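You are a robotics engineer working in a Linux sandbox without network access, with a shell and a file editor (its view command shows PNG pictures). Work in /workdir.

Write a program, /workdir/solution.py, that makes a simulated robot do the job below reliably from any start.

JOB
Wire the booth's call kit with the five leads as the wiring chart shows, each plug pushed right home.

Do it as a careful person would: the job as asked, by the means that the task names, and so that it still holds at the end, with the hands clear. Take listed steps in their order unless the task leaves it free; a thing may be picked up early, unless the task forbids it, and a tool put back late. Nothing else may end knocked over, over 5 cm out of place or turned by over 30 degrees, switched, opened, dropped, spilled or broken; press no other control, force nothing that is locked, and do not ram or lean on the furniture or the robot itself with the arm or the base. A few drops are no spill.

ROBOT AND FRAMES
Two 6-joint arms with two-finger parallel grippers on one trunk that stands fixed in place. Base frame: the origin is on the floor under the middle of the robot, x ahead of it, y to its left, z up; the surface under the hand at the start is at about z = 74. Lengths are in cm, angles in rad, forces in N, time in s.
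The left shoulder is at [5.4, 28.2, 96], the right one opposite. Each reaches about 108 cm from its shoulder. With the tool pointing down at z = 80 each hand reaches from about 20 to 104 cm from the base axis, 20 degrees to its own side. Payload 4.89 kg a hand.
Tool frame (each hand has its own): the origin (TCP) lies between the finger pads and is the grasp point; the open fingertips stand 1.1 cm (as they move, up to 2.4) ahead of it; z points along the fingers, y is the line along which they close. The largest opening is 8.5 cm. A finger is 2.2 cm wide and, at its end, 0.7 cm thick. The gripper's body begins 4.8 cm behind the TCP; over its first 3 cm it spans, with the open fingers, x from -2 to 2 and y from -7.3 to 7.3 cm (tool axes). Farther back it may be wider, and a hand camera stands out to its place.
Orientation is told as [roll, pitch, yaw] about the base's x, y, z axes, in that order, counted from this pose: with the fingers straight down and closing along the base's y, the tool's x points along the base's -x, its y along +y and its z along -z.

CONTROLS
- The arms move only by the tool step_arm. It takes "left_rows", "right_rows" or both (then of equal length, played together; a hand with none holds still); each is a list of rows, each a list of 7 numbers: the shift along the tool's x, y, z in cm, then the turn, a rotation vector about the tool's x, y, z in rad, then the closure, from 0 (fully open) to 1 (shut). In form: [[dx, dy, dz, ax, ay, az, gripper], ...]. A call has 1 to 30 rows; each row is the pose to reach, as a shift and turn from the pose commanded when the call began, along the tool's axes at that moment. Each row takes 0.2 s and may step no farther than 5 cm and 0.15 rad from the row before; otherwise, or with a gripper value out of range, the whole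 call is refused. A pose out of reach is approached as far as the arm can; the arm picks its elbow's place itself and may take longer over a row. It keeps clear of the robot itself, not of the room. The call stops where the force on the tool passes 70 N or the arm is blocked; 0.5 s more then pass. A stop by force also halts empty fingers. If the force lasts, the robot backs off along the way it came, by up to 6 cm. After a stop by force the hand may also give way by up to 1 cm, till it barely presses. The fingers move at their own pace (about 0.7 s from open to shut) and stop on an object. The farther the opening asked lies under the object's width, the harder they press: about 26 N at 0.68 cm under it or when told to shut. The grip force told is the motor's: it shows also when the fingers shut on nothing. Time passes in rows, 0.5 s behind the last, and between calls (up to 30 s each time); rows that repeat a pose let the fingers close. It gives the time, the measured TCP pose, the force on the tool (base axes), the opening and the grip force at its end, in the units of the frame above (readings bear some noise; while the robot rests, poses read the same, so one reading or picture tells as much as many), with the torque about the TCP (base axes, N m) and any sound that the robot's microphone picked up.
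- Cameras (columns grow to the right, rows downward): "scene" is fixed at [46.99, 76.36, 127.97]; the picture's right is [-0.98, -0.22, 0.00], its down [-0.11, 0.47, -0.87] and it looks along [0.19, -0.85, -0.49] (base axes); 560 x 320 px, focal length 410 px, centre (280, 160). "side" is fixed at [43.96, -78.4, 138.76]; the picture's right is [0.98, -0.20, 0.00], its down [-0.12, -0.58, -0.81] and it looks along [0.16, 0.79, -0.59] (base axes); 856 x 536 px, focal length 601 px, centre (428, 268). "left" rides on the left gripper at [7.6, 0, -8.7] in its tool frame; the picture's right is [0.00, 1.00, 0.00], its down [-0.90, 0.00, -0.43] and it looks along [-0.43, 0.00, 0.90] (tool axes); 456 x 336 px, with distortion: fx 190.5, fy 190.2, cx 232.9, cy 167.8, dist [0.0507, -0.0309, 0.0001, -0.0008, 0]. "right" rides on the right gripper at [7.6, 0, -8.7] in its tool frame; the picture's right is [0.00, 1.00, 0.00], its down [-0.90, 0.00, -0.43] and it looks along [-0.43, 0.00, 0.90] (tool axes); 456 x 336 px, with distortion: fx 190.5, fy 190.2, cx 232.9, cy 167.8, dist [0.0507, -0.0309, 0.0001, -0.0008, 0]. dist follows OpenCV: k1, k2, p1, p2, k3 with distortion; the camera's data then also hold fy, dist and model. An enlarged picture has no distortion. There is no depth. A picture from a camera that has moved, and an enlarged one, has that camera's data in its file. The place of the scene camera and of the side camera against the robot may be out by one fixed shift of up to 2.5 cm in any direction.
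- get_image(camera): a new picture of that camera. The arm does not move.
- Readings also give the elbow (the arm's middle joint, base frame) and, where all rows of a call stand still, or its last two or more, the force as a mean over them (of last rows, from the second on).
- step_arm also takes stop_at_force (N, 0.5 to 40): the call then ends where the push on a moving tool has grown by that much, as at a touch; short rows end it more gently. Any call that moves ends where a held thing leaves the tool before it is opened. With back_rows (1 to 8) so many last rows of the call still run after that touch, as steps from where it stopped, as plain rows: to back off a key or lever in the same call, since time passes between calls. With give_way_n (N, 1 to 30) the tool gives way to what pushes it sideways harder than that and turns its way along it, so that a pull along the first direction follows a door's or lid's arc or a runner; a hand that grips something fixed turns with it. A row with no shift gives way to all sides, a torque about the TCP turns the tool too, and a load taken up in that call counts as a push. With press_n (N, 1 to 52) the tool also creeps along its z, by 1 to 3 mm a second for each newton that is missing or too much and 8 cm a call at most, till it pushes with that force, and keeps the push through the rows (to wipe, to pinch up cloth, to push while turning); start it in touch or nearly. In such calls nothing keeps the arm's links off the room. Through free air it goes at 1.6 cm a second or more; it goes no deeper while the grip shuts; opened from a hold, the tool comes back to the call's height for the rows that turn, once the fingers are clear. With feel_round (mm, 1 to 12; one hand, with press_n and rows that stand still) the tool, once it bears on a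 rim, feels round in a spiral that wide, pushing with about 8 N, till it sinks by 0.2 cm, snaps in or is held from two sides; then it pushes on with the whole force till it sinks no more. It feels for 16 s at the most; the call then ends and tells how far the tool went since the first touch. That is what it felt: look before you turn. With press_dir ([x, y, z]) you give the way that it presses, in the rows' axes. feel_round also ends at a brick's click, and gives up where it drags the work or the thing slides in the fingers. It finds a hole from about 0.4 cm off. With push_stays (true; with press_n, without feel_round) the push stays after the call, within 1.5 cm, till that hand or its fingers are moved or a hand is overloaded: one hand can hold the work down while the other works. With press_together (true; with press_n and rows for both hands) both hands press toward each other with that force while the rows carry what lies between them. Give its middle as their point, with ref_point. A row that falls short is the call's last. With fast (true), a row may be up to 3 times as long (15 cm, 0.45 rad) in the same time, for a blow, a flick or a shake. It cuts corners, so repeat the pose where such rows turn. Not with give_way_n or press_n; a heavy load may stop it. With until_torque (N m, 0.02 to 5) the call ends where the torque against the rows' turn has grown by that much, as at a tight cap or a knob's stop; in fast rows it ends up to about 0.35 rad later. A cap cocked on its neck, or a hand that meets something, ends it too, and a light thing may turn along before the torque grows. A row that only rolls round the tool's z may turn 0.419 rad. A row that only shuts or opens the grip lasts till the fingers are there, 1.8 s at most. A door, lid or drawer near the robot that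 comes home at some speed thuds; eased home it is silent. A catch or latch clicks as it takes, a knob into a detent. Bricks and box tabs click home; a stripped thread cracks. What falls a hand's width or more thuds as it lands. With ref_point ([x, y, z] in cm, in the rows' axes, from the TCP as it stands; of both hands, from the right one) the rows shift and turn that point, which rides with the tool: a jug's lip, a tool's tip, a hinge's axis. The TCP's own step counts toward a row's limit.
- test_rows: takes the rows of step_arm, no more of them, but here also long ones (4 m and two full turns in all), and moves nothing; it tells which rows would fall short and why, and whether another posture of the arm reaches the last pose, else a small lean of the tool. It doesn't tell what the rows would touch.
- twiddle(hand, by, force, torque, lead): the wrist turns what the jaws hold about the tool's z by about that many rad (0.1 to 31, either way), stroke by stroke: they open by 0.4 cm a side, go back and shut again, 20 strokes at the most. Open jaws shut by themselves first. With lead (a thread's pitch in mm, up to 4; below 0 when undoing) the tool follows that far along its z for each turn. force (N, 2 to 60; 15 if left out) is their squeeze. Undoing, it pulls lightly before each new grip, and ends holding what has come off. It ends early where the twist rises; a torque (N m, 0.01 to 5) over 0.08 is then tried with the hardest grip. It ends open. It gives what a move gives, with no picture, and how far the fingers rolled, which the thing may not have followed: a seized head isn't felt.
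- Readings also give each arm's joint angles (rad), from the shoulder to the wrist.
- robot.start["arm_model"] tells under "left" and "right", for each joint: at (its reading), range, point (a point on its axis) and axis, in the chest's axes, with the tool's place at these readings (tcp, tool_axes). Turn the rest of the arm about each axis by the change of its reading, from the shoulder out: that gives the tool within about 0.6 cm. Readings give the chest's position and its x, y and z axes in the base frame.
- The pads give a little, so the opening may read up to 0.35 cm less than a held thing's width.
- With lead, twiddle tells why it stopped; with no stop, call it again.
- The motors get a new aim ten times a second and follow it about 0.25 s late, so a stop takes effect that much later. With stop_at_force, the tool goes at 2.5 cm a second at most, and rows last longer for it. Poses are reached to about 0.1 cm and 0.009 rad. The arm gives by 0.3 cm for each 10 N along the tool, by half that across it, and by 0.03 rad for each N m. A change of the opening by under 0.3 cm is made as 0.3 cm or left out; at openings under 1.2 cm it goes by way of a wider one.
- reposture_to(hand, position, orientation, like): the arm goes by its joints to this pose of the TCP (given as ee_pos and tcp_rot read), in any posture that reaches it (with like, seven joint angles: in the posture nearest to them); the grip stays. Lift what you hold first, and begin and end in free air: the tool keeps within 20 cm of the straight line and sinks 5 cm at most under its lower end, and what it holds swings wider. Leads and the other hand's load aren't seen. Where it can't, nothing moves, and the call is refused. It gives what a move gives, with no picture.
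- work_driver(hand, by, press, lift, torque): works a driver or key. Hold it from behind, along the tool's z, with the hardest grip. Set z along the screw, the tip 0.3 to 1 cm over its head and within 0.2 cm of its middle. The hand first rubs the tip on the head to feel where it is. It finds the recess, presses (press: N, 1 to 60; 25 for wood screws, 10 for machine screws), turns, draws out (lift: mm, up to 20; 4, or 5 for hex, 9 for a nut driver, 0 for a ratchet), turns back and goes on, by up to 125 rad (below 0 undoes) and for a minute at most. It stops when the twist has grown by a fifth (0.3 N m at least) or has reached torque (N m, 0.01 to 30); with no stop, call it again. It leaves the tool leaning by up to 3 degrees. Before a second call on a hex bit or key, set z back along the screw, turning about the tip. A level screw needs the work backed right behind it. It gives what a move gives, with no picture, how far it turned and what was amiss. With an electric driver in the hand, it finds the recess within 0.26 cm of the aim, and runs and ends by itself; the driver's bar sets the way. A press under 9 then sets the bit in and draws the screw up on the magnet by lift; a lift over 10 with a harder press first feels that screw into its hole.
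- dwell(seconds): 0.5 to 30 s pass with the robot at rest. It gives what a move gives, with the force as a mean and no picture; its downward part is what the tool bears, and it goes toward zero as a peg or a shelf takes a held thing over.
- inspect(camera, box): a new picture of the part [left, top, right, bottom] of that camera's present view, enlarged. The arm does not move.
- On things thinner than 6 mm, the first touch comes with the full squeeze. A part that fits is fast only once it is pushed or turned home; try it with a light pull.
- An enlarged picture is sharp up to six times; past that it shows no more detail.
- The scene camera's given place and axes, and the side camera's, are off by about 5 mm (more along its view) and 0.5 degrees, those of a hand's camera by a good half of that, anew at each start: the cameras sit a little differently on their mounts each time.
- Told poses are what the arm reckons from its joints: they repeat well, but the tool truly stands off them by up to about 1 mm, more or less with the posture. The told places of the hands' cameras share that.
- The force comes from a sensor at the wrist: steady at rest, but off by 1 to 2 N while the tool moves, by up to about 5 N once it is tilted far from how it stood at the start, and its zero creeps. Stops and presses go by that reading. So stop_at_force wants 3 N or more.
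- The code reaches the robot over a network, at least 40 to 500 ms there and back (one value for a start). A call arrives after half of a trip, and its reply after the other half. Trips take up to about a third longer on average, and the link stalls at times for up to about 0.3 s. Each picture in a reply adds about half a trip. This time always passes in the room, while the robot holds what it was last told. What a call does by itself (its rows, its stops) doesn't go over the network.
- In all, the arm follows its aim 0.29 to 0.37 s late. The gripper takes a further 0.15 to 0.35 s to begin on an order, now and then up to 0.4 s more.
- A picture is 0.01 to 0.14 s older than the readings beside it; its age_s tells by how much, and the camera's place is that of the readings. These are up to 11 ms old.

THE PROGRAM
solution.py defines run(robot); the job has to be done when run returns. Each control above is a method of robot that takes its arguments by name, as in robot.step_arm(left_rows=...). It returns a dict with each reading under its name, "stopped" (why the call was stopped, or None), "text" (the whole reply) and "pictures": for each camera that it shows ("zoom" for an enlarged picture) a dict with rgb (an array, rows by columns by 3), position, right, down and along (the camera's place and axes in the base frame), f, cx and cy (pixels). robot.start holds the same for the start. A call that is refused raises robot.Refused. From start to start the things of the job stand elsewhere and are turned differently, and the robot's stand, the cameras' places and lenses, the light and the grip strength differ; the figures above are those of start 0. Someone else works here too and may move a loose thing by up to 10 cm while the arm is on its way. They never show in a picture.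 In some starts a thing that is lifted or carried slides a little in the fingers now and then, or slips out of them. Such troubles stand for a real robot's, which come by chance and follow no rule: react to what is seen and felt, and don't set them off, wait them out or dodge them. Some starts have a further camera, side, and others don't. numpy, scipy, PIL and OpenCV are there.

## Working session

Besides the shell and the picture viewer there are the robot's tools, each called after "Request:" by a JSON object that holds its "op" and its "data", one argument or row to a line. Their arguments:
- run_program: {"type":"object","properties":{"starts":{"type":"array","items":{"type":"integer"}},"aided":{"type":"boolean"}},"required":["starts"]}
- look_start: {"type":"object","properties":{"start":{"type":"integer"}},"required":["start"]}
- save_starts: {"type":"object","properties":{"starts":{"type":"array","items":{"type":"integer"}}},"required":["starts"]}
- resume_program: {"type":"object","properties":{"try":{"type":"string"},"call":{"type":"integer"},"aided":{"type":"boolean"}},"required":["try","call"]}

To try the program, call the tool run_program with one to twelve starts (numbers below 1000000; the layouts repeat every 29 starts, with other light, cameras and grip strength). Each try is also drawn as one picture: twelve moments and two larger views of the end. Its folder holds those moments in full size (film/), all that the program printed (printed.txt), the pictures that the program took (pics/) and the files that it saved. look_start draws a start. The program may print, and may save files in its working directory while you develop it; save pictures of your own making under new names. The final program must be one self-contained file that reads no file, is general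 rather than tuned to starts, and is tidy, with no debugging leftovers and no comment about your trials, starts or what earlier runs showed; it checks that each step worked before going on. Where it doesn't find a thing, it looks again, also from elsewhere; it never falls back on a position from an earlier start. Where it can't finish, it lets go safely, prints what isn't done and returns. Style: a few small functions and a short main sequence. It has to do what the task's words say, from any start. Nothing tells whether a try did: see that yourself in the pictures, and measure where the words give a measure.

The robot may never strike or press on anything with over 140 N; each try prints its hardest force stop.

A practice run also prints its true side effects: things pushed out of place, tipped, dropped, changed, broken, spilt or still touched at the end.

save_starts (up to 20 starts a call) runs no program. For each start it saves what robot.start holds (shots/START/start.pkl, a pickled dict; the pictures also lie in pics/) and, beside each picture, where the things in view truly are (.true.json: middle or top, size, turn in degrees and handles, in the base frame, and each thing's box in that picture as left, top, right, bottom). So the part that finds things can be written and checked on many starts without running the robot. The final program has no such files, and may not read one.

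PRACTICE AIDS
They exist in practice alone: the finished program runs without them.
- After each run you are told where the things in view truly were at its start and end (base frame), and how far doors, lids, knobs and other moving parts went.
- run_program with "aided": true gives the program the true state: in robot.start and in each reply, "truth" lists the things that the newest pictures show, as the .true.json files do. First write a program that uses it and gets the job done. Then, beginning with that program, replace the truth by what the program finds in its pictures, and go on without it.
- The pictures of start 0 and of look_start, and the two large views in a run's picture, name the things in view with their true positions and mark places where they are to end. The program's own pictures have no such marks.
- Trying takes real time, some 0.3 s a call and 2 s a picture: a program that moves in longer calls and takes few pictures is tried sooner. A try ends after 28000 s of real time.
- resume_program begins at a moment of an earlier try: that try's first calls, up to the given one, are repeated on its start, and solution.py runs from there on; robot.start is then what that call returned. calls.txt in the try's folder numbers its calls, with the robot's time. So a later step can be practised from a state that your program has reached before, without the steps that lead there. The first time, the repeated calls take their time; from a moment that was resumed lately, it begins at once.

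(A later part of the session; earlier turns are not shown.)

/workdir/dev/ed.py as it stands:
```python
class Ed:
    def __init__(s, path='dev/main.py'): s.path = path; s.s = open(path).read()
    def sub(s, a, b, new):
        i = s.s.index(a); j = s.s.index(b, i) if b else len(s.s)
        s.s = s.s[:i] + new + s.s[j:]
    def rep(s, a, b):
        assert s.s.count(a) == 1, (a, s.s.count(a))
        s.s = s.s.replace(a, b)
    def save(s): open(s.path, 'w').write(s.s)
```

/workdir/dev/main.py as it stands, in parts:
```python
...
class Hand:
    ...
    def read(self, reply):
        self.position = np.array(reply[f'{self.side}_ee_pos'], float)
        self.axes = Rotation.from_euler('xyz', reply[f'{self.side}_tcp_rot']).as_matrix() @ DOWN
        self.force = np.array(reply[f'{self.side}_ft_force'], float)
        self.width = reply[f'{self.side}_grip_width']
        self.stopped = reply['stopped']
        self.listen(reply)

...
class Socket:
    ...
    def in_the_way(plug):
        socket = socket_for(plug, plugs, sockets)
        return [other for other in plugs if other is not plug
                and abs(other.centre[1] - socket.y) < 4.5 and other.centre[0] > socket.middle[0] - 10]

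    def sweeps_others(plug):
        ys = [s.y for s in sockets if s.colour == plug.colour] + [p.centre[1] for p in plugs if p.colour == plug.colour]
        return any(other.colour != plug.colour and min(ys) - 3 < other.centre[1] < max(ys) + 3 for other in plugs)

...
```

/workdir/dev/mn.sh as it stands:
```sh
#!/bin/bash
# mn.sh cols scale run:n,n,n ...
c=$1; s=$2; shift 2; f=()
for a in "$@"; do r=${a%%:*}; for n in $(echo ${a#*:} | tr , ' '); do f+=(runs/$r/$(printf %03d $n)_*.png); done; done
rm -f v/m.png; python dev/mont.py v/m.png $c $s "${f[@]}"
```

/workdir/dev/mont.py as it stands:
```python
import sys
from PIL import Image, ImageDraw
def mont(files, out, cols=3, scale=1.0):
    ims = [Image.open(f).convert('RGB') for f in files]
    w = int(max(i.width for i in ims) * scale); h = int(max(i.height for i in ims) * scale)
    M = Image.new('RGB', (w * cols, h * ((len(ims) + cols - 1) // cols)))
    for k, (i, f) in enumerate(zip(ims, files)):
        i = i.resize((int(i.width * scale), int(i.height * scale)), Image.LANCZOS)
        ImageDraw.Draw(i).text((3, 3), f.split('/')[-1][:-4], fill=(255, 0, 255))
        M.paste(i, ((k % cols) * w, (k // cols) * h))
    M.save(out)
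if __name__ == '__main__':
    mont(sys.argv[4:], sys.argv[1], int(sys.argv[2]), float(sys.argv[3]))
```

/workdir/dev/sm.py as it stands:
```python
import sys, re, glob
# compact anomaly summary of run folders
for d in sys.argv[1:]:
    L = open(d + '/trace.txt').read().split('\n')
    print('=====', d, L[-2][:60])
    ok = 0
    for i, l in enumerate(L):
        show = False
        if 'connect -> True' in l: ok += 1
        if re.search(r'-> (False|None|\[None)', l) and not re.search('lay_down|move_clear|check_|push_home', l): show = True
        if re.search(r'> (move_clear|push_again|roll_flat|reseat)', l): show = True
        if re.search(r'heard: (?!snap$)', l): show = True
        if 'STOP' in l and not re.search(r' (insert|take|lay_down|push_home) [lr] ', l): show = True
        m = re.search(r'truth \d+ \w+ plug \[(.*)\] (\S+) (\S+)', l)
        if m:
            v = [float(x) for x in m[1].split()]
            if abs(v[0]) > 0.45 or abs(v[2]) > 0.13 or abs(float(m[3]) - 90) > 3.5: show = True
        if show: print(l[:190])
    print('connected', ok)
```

View /workdir/v/m.png

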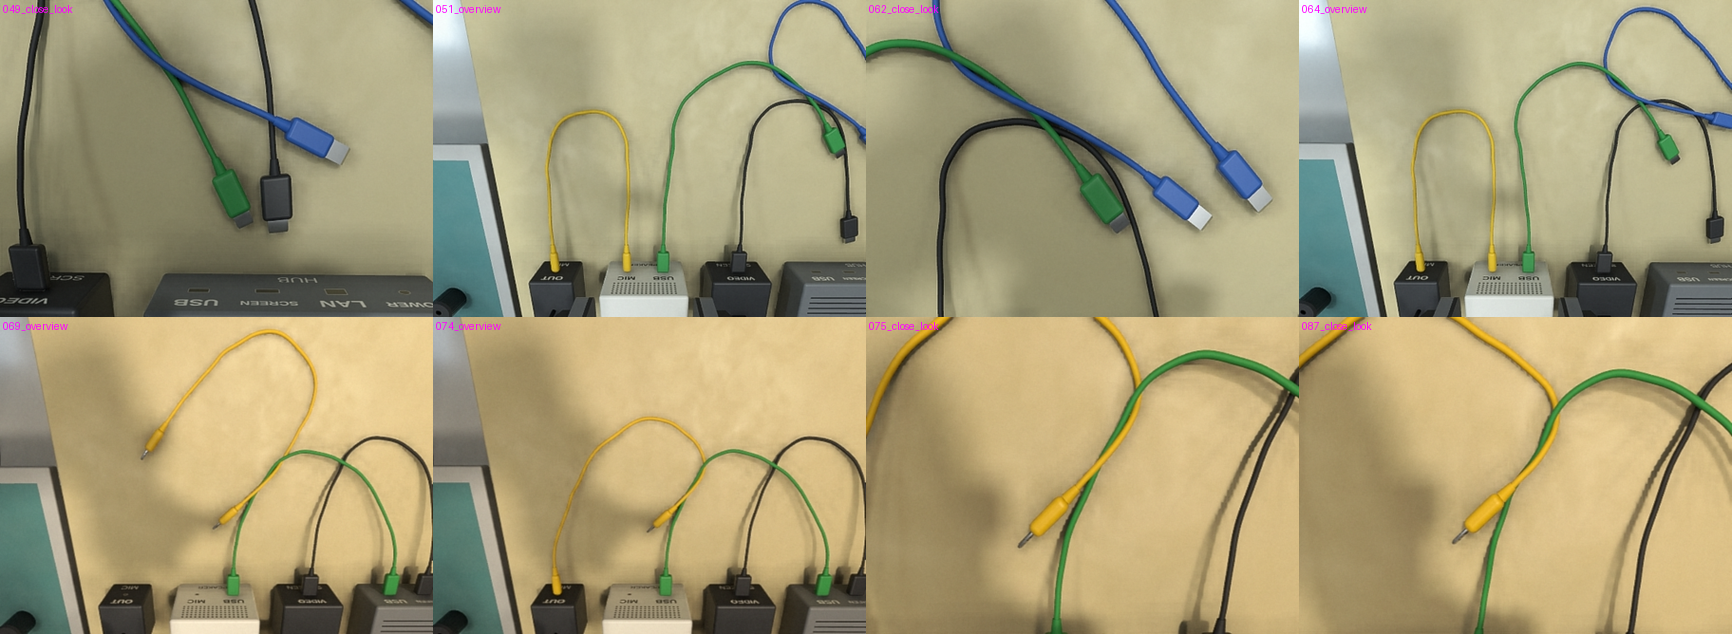

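```bash
cd /workdir && cat > dev/t43.py <<'E'
import sys, re
rows = []
for d in sys.argv[1:]:
    L = open(d + '/trace.txt').read().split('\n')
    for i, l in enumerate(L):
        m = re.search(r'hindrance #(\d+) .* -> ([\d.]+)', l)
        if m and i + 1 < len(L):
            h = float(m[2]); kind = 'connect' if '> connect' in L[i + 1] else 'move'
            j = next((j for j in range(i + 1, len(L)) if 'overview' in L[j]), len(L))
            blk = '\n'.join(L[i:j])
            res = ('ok' if 'connect -> True' in blk else 'notake' if re.search(r'take .*False', blk) else 'fail' if kind == 'connect' else 'stop' if re.search(r'(tow|move_clear) [lr] .*STOP', blk) else 'moved') + ('+pop' if 'pop' in blk else '')
            rows.append((h, kind, res, d[5:], m[1]))
from collections import Counter
for lo, hi in ((0, .005), (.005, .03), (.03, .06), (.06, .1), (.1, .2), (.2, .5), (.5, 1), (1, 99)):
    print(lo, hi, {k: dict(Counter(r[2] for r in rows if lo <= r[0] < hi and r[1] == k)) for k in ('connect', 'move')})
print([r for r in rows if r[1] == 'connect' and r[0] >= 0.03])
print([(r[3], r[4], r[0]) for r in rows if r[1] == 'move' and 0.03 <= r[0] < 0.13])
E
python dev/t43.py runs/01[3-9]* runs/02[0-2]* runs/02[45]*
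```

```text
0 0.005 {'connect': {'ok': 706, 'notake': 50, 'ok+pop': 2, 'fail+pop': 1, 'fail': 1}, 'move': {'moved': 11, 'notake': 1}}
0.005 0.03 {'connect': {'ok': 18, 'ok+pop': 1, 'fail': 10, 'notake': 8}, 'move': {'moved': 2, 'notake': 1}}
0.03 0.06 {'connect': {'notake': 2, 'ok': 3, 'fail': 8, 'ok+pop': 1}, 'move': {'moved': 28, 'stop+pop': 1, 'stop': 1, 'notake': 1}}
0.06 0.1 {'connect': {'ok': 2, 'fail': 6}, 'move': {'moved': 24, 'notake': 1, 'stop': 2, 'stop+pop': 1}}
0.1 0.2 {'connect': {'notake': 2, 'fail': 5}, 'move': {'moved': 57, 'notake': 1, 'stop': 7, 'moved+pop': 1}}
0.2 0.5 {'connect': {'fail': 8, 'fail+pop': 1, 'notake': 1, 'ok+pop': 1}, 'move': {'notake': 1, 'moved': 24, 'stop': 25, 'moved+pop': 4}}
0.5 1 {'connect': {}, 'move': {'moved': 1, 'stop': 15, 'moved+pop': 1}}
1 99 {'connect': {}, 'move': {'moved': 32, 'stop+pop': 7, 'notake': 3}}
[(0.052, 'connect', 'notake', '014_start14', '88'), (0.106, 'connect', 'notake', '014_start14', '92'), (0.061, 'connect', 'ok', '014_start14', '99'), (0.047, 'connect', 'notake', '014_start22', '80'), (0.052, 'connect', 'ok', '014_start22', '87'), (0.05, 'connect', 'ok', '014_start27', '83'), (0.03, 'connect', 'fail', '015_start105', '104'), (0.13, 'connect', 'fail', '015_start105', '112'), (0.206, 'connect', 'fail', '015_start105', '120'), (0.201, 'connect', 'fail+pop', '015_start105', '128'), (0.157, 'connect', 'notake', '015_start105', '153'), (0.051, 'connect', 'fail', '015_start105', '172'), (0.043, 'connect', 'fail', '015_start105', '179'), (0.061, 'connect', 'fail', '015_start105', '188'), (0.077, 'connect', 'fail', '015_start109', '96'), (0.043, 'connect', 'fail', '015_start109', '119'), (0.076, 'connect', 'fail', '015_start109', '127'), (0.125, 'connect', 'fail', '015_start109', '137'), (0.039, 'connect', 'fail',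 '015_start109', '160'), (0.095, 'connect', 'fail', '015_start109', '168'), (0.128, 'connect', 'fail', '015_start109', '176'), (0.196, 'connect', 'fail', '015_start109', '184'), (0.244, 'connect', 'fail', '015_start109', '192'), (0.287, 'connect', 'fail', '015_start109', '200'), (0.341, 'connect', 'fail', '015_start109', '208'), (0.403, 'connect', 'fail', '015_start109', '216'), (0.445, 'connect', 'fail', '015_start109', '224'), (0.352, 'connect', 'fail', '015_start109', '238'), (0.043, 'connect', 'fail', '015_start109', '258'), (0.052, 'connect', 'fail', '015_start109', '266'), (0.099, 'connect', 'fail', '015_start109', '274'), (0.14, 'connect', 'fail', '015_start109', '282'), (0.203, 'connect', 'fail', '015_start109', '290'), (0.329, 'connect', 'notake', '018_start110', '90'), (0.283, 'connect', 'ok+pop', '018_start110', '97'), (0.059, 'connect', 'ok+pop', '018_start113', '74'), (0.068, 'connect', 'ok', '021_start255', '84'), (0.05, 'connect', 'fail', '022_start246', '71'), (0.05, 'connect', 'ok', '025_start238', '83'), (0.078, 'connect', 'fail', '025_start313', '84')]
[('013_start21', '59', 0.126), ('013_start21', '80', 0.036), ('013_start26', '63', 0.083), ('013_start26', '71', 0.081), ('013_start27', '103', 0.08), ('013_start27', '106', 0.125), ('013_start28', '59', 0.065), ('013_start28', '80', 0.07), ('013_start58', '79', 0.107), ('013_start60', '39', 0.058), ('014_start22', '74', 0.071), ('014_start22', '84', 0.097), ('014_start24', '69', 0.066), ('014_start24', '77', 0.051), ('014_start27', '80', 0.095), ('014_start90', '74', 0.08), ('014_start91', '77', 0.048), ('014_start95', '68', 0.05), ('014_start95', '84', 0.07), ('015_start100', '42', 0.043), ('015_start105', '71', 0.09), ('015_start105', '86', 0.054), ('015_start105', '93', 0.06), ('015_start105', '101',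 0.088), ('015_start105', '125', 0.124), ('015_start105', '163', 0.045), ('015_start105', '166', 0.052), ('015_start105', '176', 0.101), ('015_start105', '192', 0.109), ('015_start109', '64', 0.068), ('015_start109', '77', 0.042), ('015_start109', '80', 0.03), ('015_start109', '93', 0.037), ('015_start109', '101', 0.038), ('015_start109', '124', 0.034), ('015_start109', '142', 0.08), ('015_start109', '165', 0.036), ('015_start109', '173', 0.031), ('015_start109', '181', 0.039), ('015_start109', '189', 0.031), ('015_start109', '197', 0.09), ('015_start109', '205', 0.083), ('015_start109', '255', 0.095), ('015_start110', '111', 0.039), ('015_start113', '76', 0.126), ('015_start124', '61', 0.041), ('015_start124', '69', 0.1), ('015_start92', '66', 0.094), ('015_start97', '78', 0.116), ('018_start105', '71', 0.074), ('018_start105', '79', 0.035), ('018_start110', '115', 0.127), ('018_start113', '66', 0.095), ('018_start209', '80', 0.059), ('021_start237', '86', 0.05), ('021_start240', '66', 0.072), ('021_start245', '52', 0.037), ('021_start245', '60', 0.056), ('021_start246', '49', 0.034), ('021_start250', '71', 0.094), ('021_start250', '79', 0.04), ('021_start258', '76', 0.096), ('021_start259', '80', 0.124), ('022_start246', '5', 0.067), ('022_start246', '36', 0.102), ('022_start246', '89', 0.1), ('025_start105', '71', 0.053), ('025_start105', '79', 0.059), ('025_start113', '76', 0.106), ('025_start238', '74', 0.12), ('025_start246', '49', 0.041), ('025_start246', '125', 0.112), ('025_start308', '71', 0.09), ('025_start308', '79', 0.049), ('025_start313', '78', 0.11), ('025_start317', '80', 0.087)]
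```

```bash
cd /workdir && cat > dev/e43.py <<'E'
from ed import Ed
e = Ed()
e.rep('''        just_cleared = setbacks[plug.colour] == 1
        return (30 * bool(in_the_way(plug)) + 25 * sweeps_others(plug) + 15 * hemmed - 20 * just_cleared
                + 8 * setbacks[plug.colour] - plug.centre[0])
''', '''        begun = 0 < setbacks[plug.colour] < 5
        return (30 * bool(in_the_way(plug)) + 25 * sweeps_others(plug) + 15 * hemmed
                + (-15 if begun else 8 * setbacks[plug.colour]) - plug.centre[0])
''')
e.rep('''        if plug is None:
            socket.done = False
        elif''', '''        if plug is None:
            if socket.done:
                print(f'The plug in {socket.name} came out and has to go in again.')
            socket.done = False
        elif''')
e.save()
E
python dev/e43.py && cp dev/main.py dev/main_v9.py && cat dev/main.py dev/wrap.py > solution.py && awk 'length>120{print FILENAME": "FNR": "length}' dev/main.py; python - <<'E'
for s in (246, 275, 333, 334, 336, 337, 340, 341, 342, 343, 345, 346): print(s, s % 29, end='; ')
E
```

```text
dev/main.py: 412: 121
dev/main.py: 605: 125
dev/main.py: 818: 122
246 14; 275 14; 333 14; 334 15; 336 17; 337 18; 340 21; 341 22; 342 23; 343 24; 345 26; 346 27; 
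```

Request:
{"op": "run_program", "data": {
  "starts": [246,275,320,324,327,337,340,341,342,343,345,346],
  "aided": true
}}

```text
start 246: the program ran to its end; ended at 743 s after 433 calls; force stops 0; side effects: none; picture: runs/026_start246/film.png
truly, at the start (base frame, cm): blue lead middle [45.6, 0.9, 74.5]; blue plug middle [52.9, 12.1, 74.6], turned -57.0 degrees; blue plug middle [57.9, 3.6, 74.7], turned -51.0 degrees; red lead middle [44.3, 20.6, 74.3]; red plug middle [53.0, 30.0, 74.6], turned -65.0 degrees; red plug middle [57.1, 21.4, 74.6], turned -65.0 degrees; black lead middle [49.1, -6.1, 74.3]; black plug middle [60.8, -1.2, 74.6], turned -86.0 degrees; black plug middle [61.0, -10.7, 74.6], turned -89.0 degrees; green lead middle [47.7, -8.9, 74.5]; green plug middle [60.0, -5.1, 74.5], turned -93.0 degrees; green plug middle [58.9, -14.6, 74.5], turned -97.0 degrees; yellow lead middle [49.8, -42.6, 74.3]; yellow plug middle [62.1, -38.4, 74.5], turned -93.0 degrees; yellow plug middle [61.6, -48.0, 74.5], turned -93.0 degrees; wiring chart middle [90.6, 11.2, 87.3], turned -92.0 degrees
truly, at the end (base frame, cm): blue lead middle [59.6, 5.7, 77.3]; blue plug middle [65.1, 2.8, 78.0], turned -90.0 degrees; blue plug middle [65.1, 19.0, 78.0], turned -89.0 degrees; red lead middle [54.5, 19.2, 75.9]; red plug middle [64.8, 31.0, 78.0], turned -90.0 degrees; red plug middle [65.0, 7.4, 78.0], turned -90.0 degrees; black lead middle [55.5, -7.2, 75.8]; black plug middle [64.9, -1.8, 78.0], turned -90.0 degrees; black plug middle [65.0, -17.5, 78.0], turned -90.0 degrees; green lead middle [57.5, -12.2, 76.8]; green plug middle [65.0, -6.4, 78.0], turned -90.0 degrees; green plug middle [64.9, -27.8, 78.0],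 turned -94.0 degrees; yellow lead middle [53.3, -37.8, 76.0]; yellow plug middle [65.1, -33.0, 78.0], turned -90.0 degrees; yellow plug middle [65.2, -43.0, 78.0], turned -90.0 degrees; tap bonnet middle [73.0, -61.0, 76.3], turned -90.0 degrees
All ten plugs are home.

start 275: the program ran to its end; ended at 942 s after 603 calls; force stops 0; side effects: none; picture: runs/026_start275/film.png
truly, at the start (base frame, cm): blue lead middle [45.6, 0.9, 74.5]; blue plug middle [52.9, 12.1, 74.6], turned -57.0 degrees; blue plug middle [57.9, 3.6, 74.7], turned -51.0 degrees; red lead middle [44.3, 20.6, 74.3]; red plug middle [53.0, 30.0, 74.6], turned -65.0 degrees; red plug middle [57.1, 21.4, 74.6], turned -65.0 degrees; black lead middle [49.1, -6.1, 74.3]; black plug middle [60.8, -1.2, 74.6], turned -86.0 degrees; black plug middle [61.0, -10.7, 74.6], turned -89.0 degrees; green lead middle [47.7, -8.9, 74.5]; green plug middle [60.0, -5.1, 74.5], turned -93.0 degrees; green plug middle [58.9, -14.6, 74.5], turned -97.0 degrees; yellow lead middle [49.8, -42.6, 74.3]; yellow plug middle [62.1, -38.4, 74.5], turned -93.0 degrees; yellow plug middle [61.6, -48.0, 74.5], turned -93.0 degrees; tap bonnet middle [73.0, -61.0, 76.3], turned -90.0 degrees
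truly, at the end (base frame, cm): blue lead middle [53.8, 10.9, 75.7]; blue plug middle [65.1, 19.0, 78.0], turned -90.0 degrees; blue plug middle [65.1, 2.8, 77.9], turned -90.0 degrees; red lead middle [54.5, 19.2, 76.0]; red plug middle [64.9, 31.0, 78.0], turned -90.0 degrees; red plug middle [65.0, 7.4, 78.0], turned -90.0 degrees; black lead middle [53.5, -10.9, 75.7]; black plug middle [64.7, -2.0, 77.9], turned -82.0 degrees; black plug middle [65.0, -17.5, 78.0], turned -90.0 degrees; green lead middle [54.4, -17.9, 76.1]; green plug middle [64.9, -6.3, 78.0], turned -90.0 degrees; green plug middle [65.0, -28.0, 78.0], turned -90.0 degrees; yellow lead middle [53.4, -37.7, 76.0]; yellow plug middle [65.2, -33.0, 78.0], turned -90.0 degrees; yellow plug middle [65.2, -43.0, 78.0], turned -90.0 degrees; tap bonnet middle [73.0, -61.0, 76.3], turned -90.0 degrees
All ten plugs are home.

start 320: the program ran to its end; ended at 572 s after 384 calls; force stops 0; side effects: none; picture: runs/026_start320/film.png
truly, at the start (base frame, cm): blue lead middle [55.2, 13.0, 74.4]; blue plug middle [63.6, 22.9, 74.6], turned -61.0 degrees; blue plug middle [68.0, 14.5, 74.6], turned -63.0 degrees; red lead middle [52.4, 33.5, 74.3]; red plug middle [60.6, 43.4, 74.6], turned -62.0 degrees; red plug middle [65.2, 34.9, 74.6], turned -62.0 degrees; black lead middle [54.6, 4.4, 74.3]; black plug middle [66.5, 8.4, 74.6], turned -94.0 degrees; black plug middle [66.4, -0.8, 74.6], turned -94.0 degrees; green lead middle [48.6, -15.2, 74.3]; green plug middle [57.6, -8.6, 74.5], turned -62.0 degrees; green plug middle [62.1, -17.1, 74.5], turned -62.0 degrees; yellow lead middle [42.8, -24.2, 74.2]; yellow plug middle [55.7, -22.2, 74.5], turned -103.0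 degrees; yellow plug middle [53.5, -31.5, 74.5], turned -103.0 degrees
truly, at the end (base frame, cm): blue lead middle [58.6, 20.9, 75.9]; blue plug middle [70.1, 29.0, 78.0], turned -89.0 degrees; blue plug middle [70.1, 12.8, 78.0], turned -90.0 degrees; red lead middle [59.5, 29.2, 76.2]; red plug middle [70.0, 41.0, 78.0], turned -90.0 degrees; red plug middle [70.0, 17.4, 78.0], turned -90.0 degrees; black lead middle [58.7, 1.7, 75.7]; black plug middle [69.9, 8.3, 77.9], turned -94.0 degrees; black plug middle [69.8, -7.4, 78.0], turned -93.0 degrees; green lead middle [59.4, -5.7, 76.1]; green plug middle [69.9, 3.6, 78.0], turned -90.0 degrees; green plug middle [69.9, -17.9, 78.0], turned -91.0 degrees; yellow lead middle [58.3, -27.8, 76.0]; yellow plug middle [70.1, -23.0, 78.0], turned -90.0 degrees; yellow plug middle [70.1, -33.0, 78.0], turned -90.0 degrees; tap bonnet middle [78.0, -51.0, 76.3], turned -90.0 degrees
All ten plugs are home.

start 324: the program ran to its end; ended at 595 s after 360 calls; force stops 0; side effects: none; picture: runs/026_start324/film.png
truly, at the start (base frame, cm): blue lead middle [40.1, 5.1, 74.3]; blue plug middle [52.5, 8.8, 74.6], turned -95.0 degrees; blue plug middle [51.6, -0.8, 74.6], turned -95.0 degrees; red lead middle [43.2, 24.7, 74.3]; red plug middle [53.7, 32.0, 74.6], turned -77.0 degrees; red plug middle [55.8, 22.6, 74.6], turned -77.0 degrees; black lead middle [54.4, -5.7, 74.6]; black plug middle [64.0, 2.1, 74.6], turned -72.0 degrees; black plug middle [67.1, -7.0, 74.6], turned -72.0 degrees; green lead middle [48.1, -19.7, 74.3]; green plug middle [59.8, -14.7, 74.5], turned -89.0 degrees; green plug middle [60.0, -24.3, 74.5], turned -89.0 degrees; yellow lead middle [33.2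, -24.9, 73.8]; yellow plug middle [44.8, -19.1, 74.6], turned -85.0 degrees; yellow plug middle [45.6, -28.7, 74.5], turned -85.0 degrees; tap bonnet middle [73.0, -56.0, 76.3], turned -90.0 degrees
truly, at the end (base frame, cm): blue lead middle [53.8, 14.5, 75.9]; blue plug middle [65.1, 24.0, 77.9], turned -90.0 degrees; blue plug middle [65.1, 7.8, 77.9], turned -90.0 degrees; red lead middle [54.6, 24.2, 76.0]; red plug middle [65.0, 36.0, 78.0], turned -90.0 degrees; red plug middle [64.9, 12.4, 78.0], turned -90.0 degrees; black lead middle [54.8, -1.2, 75.9]; black plug middle [64.9, 3.3, 78.0], turned -91.0 degrees; black plug middle [64.9, -12.4, 78.0], turned -91.0 degrees; green lead middle [54.2, -12.2, 76.0]; green plug middle [64.9, -1.4, 78.0], turned -89.0 degrees; green plug middle [65.0, -23.0, 78.0], turned -90.0 degrees; yellow lead middle [53.3, -32.7, 76.0]; yellow plug middle [65.2, -28.0, 78.0], turned -90.0 degrees; yellow plug middle [65.2, -38.0, 78.0], turned -90.0 degrees; tap bonnet middle [73.0, -56.0, 76.3], turned -90.0 degrees
All ten plugs are home.

start 327: the program ran to its end; ended at 738 s after 421 calls; force stops 0; side effects: none; picture: runs/026_start327/film.png
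truly, at the start (base frame, cm): blue lead middle [57.9, 6.4, 74.4]; blue plug middle [68.5, 13.9, 74.6], turned -76.0 degrees; blue plug middle [70.8, 4.6, 74.6], turned -76.0 degrees; red lead middle [48.8, 29.4, 74.3]; red plug middle [61.6, 29.7, 74.6], turned -111.0 degrees; red plug middle [58.2, 20.7, 74.6], turned -111.0 degrees; black lead middle [61.6, 3.4, 74.3]; black plug middle [73.2, 8.9, 74.6], turned -87.0 degrees; black plug middle [73.7, -0.7, 74.6], turned -87.0 degrees; green lead middle [53.6, -13.4, 74.3]; green plug middle [63.2, -5.0, 74.5], turned -71.0 degrees; green plug middle [66.3, -14.1, 74.5], turned -71.0 degrees; yellow lead middle [49.4, -29.3, 74.3]; yellow plug middle [59.8, -21.4, 74.5], turned -75.0 degrees; yellow plug middle [62.4, -30.7, 74.5], turned -75.0 degrees; wiring chart middle [100.8, 26.7, 87.3], turned -88.0 degrees
truly, at the end (base frame, cm): blue lead middle [63.7, 21.1, 76.0]; blue plug middle [75.1, 29.0, 78.0], turned -90.0 degrees; blue plug middle [75.1, 12.8, 78.0], turned -90.0 degrees; red lead middle [64.6, 30.0, 76.2]; red plug middle [75.0, 41.0, 78.0], turned -90.0 degrees; red plug middle [75.0, 17.4, 78.0], turned -90.0 degrees; black lead middle [63.7, -0.3, 75.9]; black plug middle [74.9, 8.2, 78.0], turned -90.0 degrees; black plug middle [74.9, -7.5, 78.0], turned -90.0 degrees; green lead middle [64.3, -7.0, 76.2]; green plug middle [74.9, 3.6, 78.1], turned -90.0 degrees; green plug middle [74.9, -18.0, 78.0], turned -90.0 degrees; yellow lead middle [63.3, -28.3, 76.0]; yellow plug middle [75.1, -23.0, 78.0], turned -90.0 degrees; yellow plug middle [75.2, -33.0, 78.0], turned -90.0 degrees; tap bonnet middle [83.0, -51.0, 76.3], turned -90.0 degrees
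All ten plugs are home.

start 337: the program ran to its end; ended at 639 s after 409 calls; force stops 0; side effects: none; picture: runs/026_start337/film.png
truly, at the start (base frame, cm): blue lead middle [53.2, 17.6, 74.3]; blue plug middle [63.8, 24.9, 74.6], turned -77.0 degrees; blue plug middle [66.0, 15.6, 74.6], turned -77.0 degrees; red lead middle [59.7, 37.8, 74.3]; red plug middle [70.3, 44.9, 74.6], turned -78.0 degrees; red plug middle [72.2, 35.5, 74.6], turned -78.0 degrees; black lead middle [61.7, -2.6, 74.3]; black plug middle [71.2, 5.9, 74.6], turned -70.0 degrees; black plug middle [74.4, -3.1, 74.6], turned -70.0 degrees; green lead middle [46.2, -3.8, 74.2]; green plug middle [56.5, 3.7, 74.5], turned -76.0 degrees; green plug middle [58.8, -5.7, 74.6], turned -76.0 degrees; yellow lead middle [57.6, -28.6, 74.3]; yellow plug middle [70.5, -27.3, 74.5], turned -106.0 degrees; yellow plug middle [67.9, -36.5, 74.5], turned -106.0 degrees
truly, at the end (base frame, cm): blue lead middle [63.6, 20.8, 75.9]; blue plug middle [75.1, 29.0, 78.0], turned -90.0 degrees; blue plug middle [75.1, 12.8, 78.0], turned -90.0 degrees; red lead middle [64.5, 29.1, 76.2]; red plug middle [75.0, 41.0, 78.0], turned -90.0 degrees; red plug middle [74.9, 17.4, 78.0], turned -90.0 degrees; black lead middle [63.6, 0.2, 75.9]; black plug middle [74.9, 8.2, 78.0], turned -90.0 degrees; black plug middle [74.9, -7.5, 78.0], turned -90.0 degrees; green lead middle [64.2, -7.4, 76.1]; green plug middle [74.9, 3.6, 78.0], turned -90.0 degrees; green plug middle [74.9, -18.0, 78.0], turned -90.0 degrees; yellow lead middle [63.3, -27.8, 76.0]; yellow plug middle [75.2, -23.0, 78.0], turned -90.0 degrees; yellow plug middle [75.1, -33.0, 78.0], turned -90.0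 degrees; tap bonnet middle [83.0, -51.0, 76.3], turned -90.0 degrees
All ten plugs are home.

start 340: the program ran to its end; ended at 621 s after 409 calls; force stops 0; side effects: none; picture: runs/026_start340/film.png
truly, at the start (base frame, cm): blue lead middle [65.4, 8.6, 74.3]; blue plug middle [75.0, 17.4, 74.6], turned -69.0 degrees; blue plug middle [78.4, 8.4, 74.6], turned -69.0 degrees; red lead middle [54.5, 11.1, 74.3]; red plug middle [65.2, 18.2, 74.6], turned -78.0 degrees; red plug middle [67.1, 8.8, 74.6], turned -78.0 degrees; black lead middle [68.1, -9.6, 74.3]; black plug middle [80.5, -11.5, 74.6], turned -119.0 degrees; black plug middle [75.8, -19.9, 74.6], turned -119.0 degrees; green lead middle [54.2, -19.0, 74.3]; green plug middle [66.7, -16.6, 74.5], turned -102.0 degrees; green plug middle [64.8, -26.1, 74.5], turned -102.0 degrees; yellow lead middle [62.9, -45.6, 74.3]; yellow plug middle [72.1, -36.3, 74.5], turned -66.0 degrees; yellow plug middle [75.9, -45.1, 74.5], turned -66.0 degrees
truly, at the end (base frame, cm): blue lead middle [68.6, 10.8, 75.9]; blue plug middle [80.1, 19.0, 78.0], turned -90.0 degrees; blue plug middle [80.1, 2.8, 78.0], turned -90.0 degrees; red lead middle [69.5, 19.1, 76.2]; red plug middle [80.0, 31.0, 78.0], turned -90.0 degrees; red plug middle [80.0, 7.4, 78.0], turned -90.0 degrees; black lead middle [68.6, -9.4, 75.8]; black plug middle [79.9, -1.8, 78.0], turned -90.0 degrees; black plug middle [79.9, -17.5, 78.0], turned -90.0 degrees; green lead middle [69.2, -17.2, 76.1]; green plug middle [79.9, -6.4, 78.0], turned -89.0 degrees; green plug middle [79.9, -28.0, 78.0], turned -90.0 degrees; yellow lead middle [68.3, -38.3, 76.0]; yellow plug middle [80.1, -33.0, 78.0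], turned -90.0 degrees; yellow plug middle [80.2, -43.0, 78.0], turned -90.0 degrees; tap bonnet middle [88.0, -61.0, 76.3], turned -90.0 degrees
All ten plugs are home.

start 341: the program ran to its end; ended at 706 s after 411 calls; force stops 0; side effects: none; picture: runs/026_start341/film.png
truly, at the start (base frame, cm): blue lead middle [66.8, 5.8, 74.4]; blue plug middle [78.5, 12.0, 74.6], turned -90.0 degrees; blue plug middle [78.6, 2.4, 74.6], turned -90.0 degrees; red lead middle [56.3, 13.4, 74.3]; red plug middle [65.5, 22.3, 74.6], turned -68.0 degrees; red plug middle [69.2, 13.4, 74.6], turned -68.0 degrees; black lead middle [61.7, -2.1, 74.3]; black plug middle [71.0, 6.6, 74.6], turned -69.0 degrees; black plug middle [74.4, -2.4, 74.6], turned -69.0 degrees; green lead middle [54.4, -19.8, 74.3]; green plug middle [67.1, -18.5, 74.5], turned -106.0 degrees; green plug middle [64.3, -27.7, 74.5], turned -106.0 degrees; yellow lead middle [58.2, -41.1, 74.3]; yellow plug middle [70.1, -35.9, 74.5], turned -88.0 degrees; yellow plug middle [70.4, -45.5, 74.5], turned -88.0 degrees
truly, at the end (base frame, cm): blue lead middle [68.8, 5.0, 75.9]; blue plug middle [80.1, 14.0, 78.0], turned -90.0 degrees; blue plug middle [80.1, -2.2, 78.0], turned -90.0 degrees; red lead middle [69.5, 14.2, 75.9]; red plug middle [80.0, 26.0, 78.0], turned -90.0 degrees; red plug middle [79.9, 2.4, 77.9], turned -90.0 degrees; black lead middle [68.6, -14.7, 76.0]; black plug middle [80.0, -6.7, 78.0], turned -90.0 degrees; black plug middle [80.0, -22.5, 78.0], turned -90.0 degrees; green lead middle [69.2, -22.1, 75.9]; green plug middle [79.9, -11.4, 77.9], turned -90.0 degrees; green plug middle [80.0, -32.9, 78.0], turned -90.0 degrees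; yellow lead middle [68.3, -43.2, 76.0]; yellow plug middle [80.2, -38.0, 78.0], turned -90.0 degrees; yellow plug middle [80.2, -48.0, 78.0], turned -90.0 degrees; tap bonnet middle [88.0, -66.0, 76.3], turned -90.0 degrees
All ten plugs are home.

start 342: the program ran to its end; ended at 807 s after 559 calls; force stops 0; side effects: none; picture: runs/026_start342/film.png
truly, at the start (base frame, cm): blue lead middle [60.6, 29.4, 74.4]; blue plug middle [73.6, 30.6, 74.6], turned -106.0 degrees; blue plug middle [70.8, 21.4, 74.6], turned -108.0 degrees; red lead middle [61.2, 38.8, 74.4]; red plug middle [69.3, 48.9, 74.6], turned -58.0 degrees; red plug middle [73.6, 40.6, 74.6], turned -59.0 degrees; black lead middle [66.2, 13.9, 74.3]; black plug middle [78.6, 11.1, 74.6], turned -125.0 degrees; black plug middle [73.2, 3.2, 74.6], turned -125.0 degrees; green lead middle [64.6, -6.9, 74.4]; green plug middle [77.2, -4.7, 74.5], turned -104.0 degrees; green plug middle [75.2, -14.1, 74.5], turned -103.0 degrees; yellow lead middle [53.9, -12.9, 74.3]; yellow plug middle [65.7, -15.9, 74.6], turned -133.0 degrees; yellow plug middle [62.0, -23.2, 74.5], turned -119.0 degrees
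truly, at the end (base frame, cm): blue lead middle [68.6, 26.0, 76.0]; blue plug middle [80.1, 34.0, 78.0], turned -90.0 degrees; blue plug middle [80.1, 17.8, 78.0], turned -90.0 degrees; red lead middle [69.6, 34.2, 75.9]; red plug middle [80.0, 46.0, 78.0], turned -90.0 degrees; red plug middle [80.0, 22.4, 78.0], turned -90.0 degrees; black lead middle [68.6, 5.5, 75.9]; black plug middle [79.9, 13.2, 78.0], turned -90.0 degrees; black plug middle [79.9, -2.5, 78.0], turned -90.0 degrees; green lead middle [69.2, -2.2, 75.8]; green plug middle [79.9, 8.6, 78.0], turned -90.0 degrees; green plug middle [79.8, -12.9, 77.8], turned -93.0 degrees; yellow lead middle [68.7, -23.7, 75.9]; yellow plug middle [80.2, -18.0, 78.0], turned -90.0 degrees; yellow plug middle [80.2, -28.0, 78.0], turned -90.0 degrees; tap bonnet middle [88.0, -46.0, 76.3], turned -90.0 degrees
The plug in SPEAKER: USB came out and has to go in again.
All ten plugs are home.

start 343: the program ran to its end; ended at 604 s after 369 calls; force stops 0; side effects: none; picture: runs/026_start343/film.png
truly, at the start (base frame, cm): blue lead middle [61.5, 12.5, 74.3]; blue plug middle [74.3, 14.1, 74.6], turned -104.0 degrees; blue plug middle [71.9, 4.8, 74.6], turned -104.0 degrees; red lead middle [61.4, 24.8, 74.3]; red plug middle [71.7, 32.5, 74.6], turned -75.0 degrees; red plug middle [74.1, 23.2, 74.6], turned -75.0 degrees; black lead middle [71.3, -2.8, 74.4]; black plug middle [82.0, 4.0, 74.6], turned -80.0 degrees; black plug middle [83.6, -5.5, 74.6], turned -80.0 degrees; green lead middle [58.8, -13.0, 74.2]; green plug middle [70.1, -7.0, 74.5], turned -84.0 degrees; green plug middle [71.0, -16.5, 74.5], turned -84.0 degrees; yellow lead middle [71.0, -46.7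, 74.3]; yellow plug middle [80.9, -38.3, 74.5], turned -71.0 degrees; yellow plug middle [84.0, -47.3, 74.5], turned -71.0 degrees
truly, at the end (base frame, cm): blue lead middle [73.6, 11.0, 76.0]; blue plug middle [85.1, 19.0, 78.0], turned -90.0 degrees; blue plug middle [85.1, 2.8, 78.0], turned -90.0 degrees; red lead middle [74.5, 19.2, 76.2]; red plug middle [85.0, 31.0, 78.0], turned -90.0 degrees; red plug middle [85.0, 7.4, 78.0], turned -90.0 degrees; black lead middle [73.6, -9.7, 75.9]; black plug middle [84.9, -1.8, 78.0], turned -90.0 degrees; black plug middle [84.9, -17.4, 78.0], turned -92.0 degrees; green lead middle [74.4, -17.4, 75.9]; green plug middle [84.9, -6.4, 78.0], turned -89.0 degrees; green plug middle [84.9, -28.0, 78.0], turned -90.0 degrees; yellow lead middle [73.3, -38.3, 76.0]; yellow plug middle [85.1, -33.0, 78.0], turned -90.0 degrees; yellow plug middle [85.2, -43.0, 78.0], turned -90.0 degrees; tap bonnet middle [93.0, -61.0, 76.3], turned -90.0 degrees
All ten plugs are home.

start 345: the program ran to its end; ended at 663 s after 382 calls; force stops 0; side effects: none; picture: runs/026_start345/film.png
truly, at the start (base frame, cm): blue lead middle [59.3, 17.9, 74.3]; blue plug middle [69.4, 26.0, 74.6], turned -73.0 degrees; blue plug middle [72.2, 16.9, 74.6], turned -73.0 degrees; red lead middle [60.7, 44.4, 74.3]; red plug middle [73.4, 45.2, 74.6], turned -108.0 degrees; red plug middle [70.5, 36.1, 74.6], turned -108.0 degrees; black lead middle [67.1, 0.3, 74.3]; black plug middle [77.5, 7.8, 74.6], turned -74.0 degrees; black plug middle [79.7, -1.5, 74.6], turned -77.0 degrees; green lead middle [53.7, -2.0, 74.3]; green plug middle [63.7, 6.0, 74.5], turned -73.0 degrees; green plug middle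 [66.4, -3.3, 74.6], turned -74.0 degrees; yellow lead middle [59.5, -28.4, 74.3]; yellow plug middle [71.6, -23.7, 74.5], turned -90.0 degrees; yellow plug middle [71.6, -33.3, 74.5], turned -90.0 degrees
truly, at the end (base frame, cm): blue lead middle [68.7, 20.8, 75.9]; blue plug middle [80.1, 29.0, 78.0], turned -90.0 degrees; blue plug middle [80.1, 12.8, 78.0], turned -90.0 degrees; red lead middle [69.5, 29.2, 76.1]; red plug middle [80.0, 41.0, 78.0], turned -90.0 degrees; red plug middle [80.0, 17.4, 78.0], turned -90.0 degrees; black lead middle [68.6, 0.4, 75.9]; black plug middle [79.9, 8.2, 78.0], turned -90.0 degrees; black plug middle [79.8, -7.5, 78.0], turned -90.0 degrees; green lead middle [69.3, -7.7, 76.1]; green plug middle [79.9, 3.6, 78.1], turned -90.0 degrees; green plug middle [79.9, -18.0, 77.9], turned -91.0 degrees; yellow lead middle [68.3, -27.8, 76.0]; yellow plug middle [80.1, -23.0, 78.0], turned -90.0 degrees; yellow plug middle [80.1, -33.0, 78.0], turned -90.0 degrees; tap bonnet middle [88.0, -51.0, 76.3], turned -90.0 degrees
All ten plugs are home.

start 346: the program ran to its end; ended at 778 s after 412 calls; force stops 0; side effects: none; picture: runs/026_start346/film.png
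truly, at the start (base frame, cm): blue lead middle [55.9, -3.9, 74.4]; blue plug middle [68.2, 0.2, 74.6], turned -93.0 degrees; blue plug middle [67.7, -9.4, 74.6], turned -93.0 degrees; red lead middle [52.5, 12.4, 74.3]; red plug middle [64.9, 15.5, 74.6], turned -98.0 degrees; red plug middle [63.6, 6.0, 74.6], turned -98.0 degrees; black lead middle [55.1, -11.8, 74.3]; black plug middle [65.4, -4.2, 74.6], turned -75.0 degrees; black plug middle [67.8, -13.5, 74.6], turned -75.0 degrees; green lead middle [47.9, -13.8, 74.4]; green plug middle [60.4, -11.2, 74.5], turned -100.0 degrees; green plug middle [58.7, -20.6, 74.5], turned -100.0 degrees; yellow lead middle [54.0, -43.5, 74.3]; yellow plug middle [66.9, -42.2, 74.5], turned -106.0 degrees; yellow plug middle [64.3, -51.4, 74.5], turned -106.0 degrees; tap bonnet middle [78.0, -66.0, 76.3], turned -90.0 degrees
truly, at the end (base frame, cm): blue lead middle [58.6, 6.0, 75.9]; blue plug middle [70.1, 14.0, 77.9], turned -90.0 degrees; blue plug middle [70.1, -2.2, 78.0], turned -90.0 degrees; red lead middle [59.6, 14.2, 76.0]; red plug middle [70.0, 26.0, 78.0], turned -90.0 degrees; red plug middle [70.0, 2.4, 78.0], turned -90.0 degrees; black lead middle [58.6, -15.0, 75.9]; black plug middle [69.9, -6.8, 78.0], turned -90.0 degrees; black plug middle [69.8, -22.4, 77.9], turned -92.0 degrees; green lead middle [59.2, -22.2, 76.0]; green plug middle [69.9, -11.4, 78.0], turned -88.0 degrees; green plug middle [69.9, -33.0, 78.0], turned -91.0 degrees; yellow lead middle [58.3, -42.7, 75.9]; yellow plug middle [70.2, -38.0, 78.0], turned -90.0 degrees; yellow plug middle [70.2, -48.0, 78.0], turned -90.0 degrees; tap bonnet middle [78.0, -66.0, 76.3], turned -90.0 degrees
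All ten plugs are home.
```

```bash
cd /workdir && python dev/sm.py runs/026_start275 runs/026_start342 runs/026_start246 | cut -c1-140; grep "plug_in_socket" runs/026_start275/trace.txt | tail -10; grep -c thud runs/02[56]*/trace.txt | grep -v ":0"; n=$(ls runs/026_start275 | grep plug_in_socket | tail -8 | head -4| cut -c1-3 | sed 's/^0*//' | paste -sd,); dev/mn.sh 4 1 026_start275:$n
```

```text
===== runs/026_start275 [603 941s] real time 1545
[173 246s] > move_clear right green(60.74,-4.29,29;0.99) #49 green(49.45,-5.76,29;0.99)  0
[193 283s] > move_clear right green(49.80,-5.84,44;0.98) #52 green(49.45,-10.92,44;0.98)  1
[202 303s]       set_down r [49.46, -11.07, 77.13] [0.0, 0.001, 0.772] F [0.4, 0.2, 1.7] w 1.68 30.0 STOP
[270 420s]       tow r [49.35, -11.18, 81.17] [-0.002, -0.204, 0.786] F [-0.1, 0.4, -0.4] w 0.0 24.1 STOP stopped in row 10 (right hand): th
[272 424s]       set_down r [49.37, -11.19, 77.61] [-0.002, -0.202, 0.786] F [-0.8, 1.1, -0.6] w 0.0 24.0 STOP
[272 424s] connect -> False
[277 430s] plug_in_socket right HUB: USB -> None
[312 486s] > move_clear right green(50.51,-8.69,52;0.99) #74 green(52.45,-12.05,52;0.99)  3
[318 500s]       tow r [39.13, -26.42, 77.71] [0.0, -0.003, 1.068] F [1.7, 1.4, 0.6] w 0.36 29.6 STOP
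[337 540s]    truth 78 blue plug [-0.31  0.03 -0.1 ] 0.0 94 [79.6, 81.2]
[357 569s] > move_clear left blue(58.06,-1.62,28;0.99) #82 blue(54.45,0.98,28;0.99)  0
[366 590s]       set_down l [52.54, -0.14, 76.81] [0.002, 0.0, 0.48] F [0.2, 0.1, 1.2] w 1.52 29.9 STOP
[375 603s] > move_clear left blue(55.03,-1.62,23;0.98) #85 blue(51.45,1.22,23;0.98)  1
[402 658s]    truth 89 green plug [-0.14 -0.05  0.35] 0.0 77 [79.7, 81.9]
[457 740s]    truth 94 blue plug [ 0.09 -0.02  0.13] 0.0 83 [79.7, 81.6]
[539 858s] insert left [-3.07  0.2   2.63] [66.45  3.01 78.02] 1.300 -> False
[542 867s] connect -> False
[547 873s] plug_in_socket left HUB: LAN -> None
[561 894s]    truth 99 blue plug [-0.03  0.03  0.11] 0.0 83 [79.6, 81.6]
connected 10
===== runs/026_start342 [559 807s] real time 1272
[169 234s] > move_clear left black(78.65,11.05,-34;0.95) #47 black(69.48,12.72,-34;0.95)  0
[323 478s] > move_clear right yellow(71.72,-13.46,-46;0.97) #75 yellow(67.48,-13.97,-46;0.97)  0
[329 493s]       tow r [68.17, -9.65, 76.58] [0.002, -0.002, -0.801] F [0.7, 0.1, 0.7] w 0.44 7.2 STOP
[340 505s] > move_clear right yellow(71.88,-12.67,-43;0.97) #78 yellow(67.48,-13.97,-43;0.97)  1
[346 515s]       tow r [70.31, -11.08, 76.6] [0.009, -0.007, -0.75] F [2.8, 0.2, 2.0] w 0.64 30.3 STOP
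[357 527s] > move_clear right yellow(72.42,-13.22,-42;0.96) #81 yellow(67.48,-13.97,-42;0.96)  2
[363 538s]       tow r [68.7, -9.69, 76.75] [0.0, -0.007, -0.77] F [2.4, 0.2, 0.6] w 0.35 31.4 STOP
[378 559s] take right G(71.5,-13.4,-56,l0.2,w1.1) 73.972 -> False
[378 559s] connect -> False
[382 564s] plug_in_socket right SPEAKER: MIC -> None
[388 569s] > move_clear right yellow(72.22,-13.46,-53;0.96) #88 yellow(67.48,-13.97,-52;0.96)  4
[394 581s]       tow r [69.94, -10.56, 78.31] [0.0, 0.0, -0.918] F [-0.5, 0.1, -0.9] w 1.08 30.6  heard: pop
[397 590s]       set_down r [67.14, -13.72, 76.85] [0.001, 0.0, -0.901] F [-0.8, 0.2, 0.2] w 1.08 31.0 STOP
[418 611s] plug_in_socket right SPEAKER: USB -> None
[420 612s] plug_in_socket right SPEAKER: MIC -> None
[458 664s] take right G(72.2,-14.3,-50,l0.2,w1.1) 73.972 -> False
[458 664s] connect -> False
[462 669s] plug_in_socket right SPEAKER: MIC -> None
[468 675s] > move_clear right yellow(72.60,-14.19,-47;0.97) #110 yellow(68.48,-15.00,-47;0.97)  6
[490 715s] take right G(69.6,-11.8,-15,l0.2,w1.1) 73.972 -> False
[490 715s] connect -> False
[494 720s] plug_in_socket right SPEAKER: MIC -> None
[500 725s] > move_clear right yellow(69.90,-11.89,-14;0.95) #117 yellow(67.48,-14.97,-14;0.95)  8
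connected 11
===== runs/026_start246 [433 743s] real time 1155
[173 261s] > move_clear right green(60.90,-4.30,25;0.99) #49 green(49.48,-6.58,25;0.99)  0
[182 283s]       set_down r [48.39, -7.05, 76.81] [0.001, -0.002, 0.442] F [-0.4, -0.4, 0.5] w 1.68 36.1 STOP
[246 396s] > move_clear right green(49.77,-6.40,41;0.99) #62 green(50.48,-10.38,41;0.99)  1
[351 596s] > move_clear left blue(43.35,-8.87,-178;0.99) #80 blue(49.48,-0.14,-52;0.99)  0
[370 636s] > move_clear left blue(49.40,-14.10,-47;0.89) #83 blue(49.48,-0.14,-47;0.89)  1
[379 661s]       set_down l [48.04, 1.32, 76.78] [0.0, 0.0, -0.817] F [0.5, -0.5, 1.7] w 1.49 36.1 STOP
connected 10
[584 925s] plug_in_socket left SUPPLY: OUT -> red(64.93,31.25,0;0.97)
[586 926s] plug_in_socket left SWITCH: LAN -> blue(64.91,19.20,-1;0.85)
[588 928s] plug_in_socket left HUB: POWER -> red(64.98,7.70,-2;0.97)
[590 930s] plug_in_socket left HUB: LAN -> blue(64.89,3.05,-2;0.96)
[593 933s] plug_in_socket right HUB: SCREEN -> black(64.91,-1.87,7;0.66)
[595 935s] plug_in_socket right HUB: USB -> green(64.97,-6.30,2;0.96)
[597 937s] plug_in_socket right SCREEN: VIDEO -> black(65.09,-17.37,2;0.88)
[599 938s] plug_in_socket right SPEAKER: USB -> green(65.07,-27.92,0;0.96)
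[601 940s] plug_in_socket right SPEAKER: MIC -> yellow(65.05,-32.99,2;0.98)
[603 941s] plug_in_socket right MIC: OUT -> yellow(65.04,-42.93,0;0.96)
```

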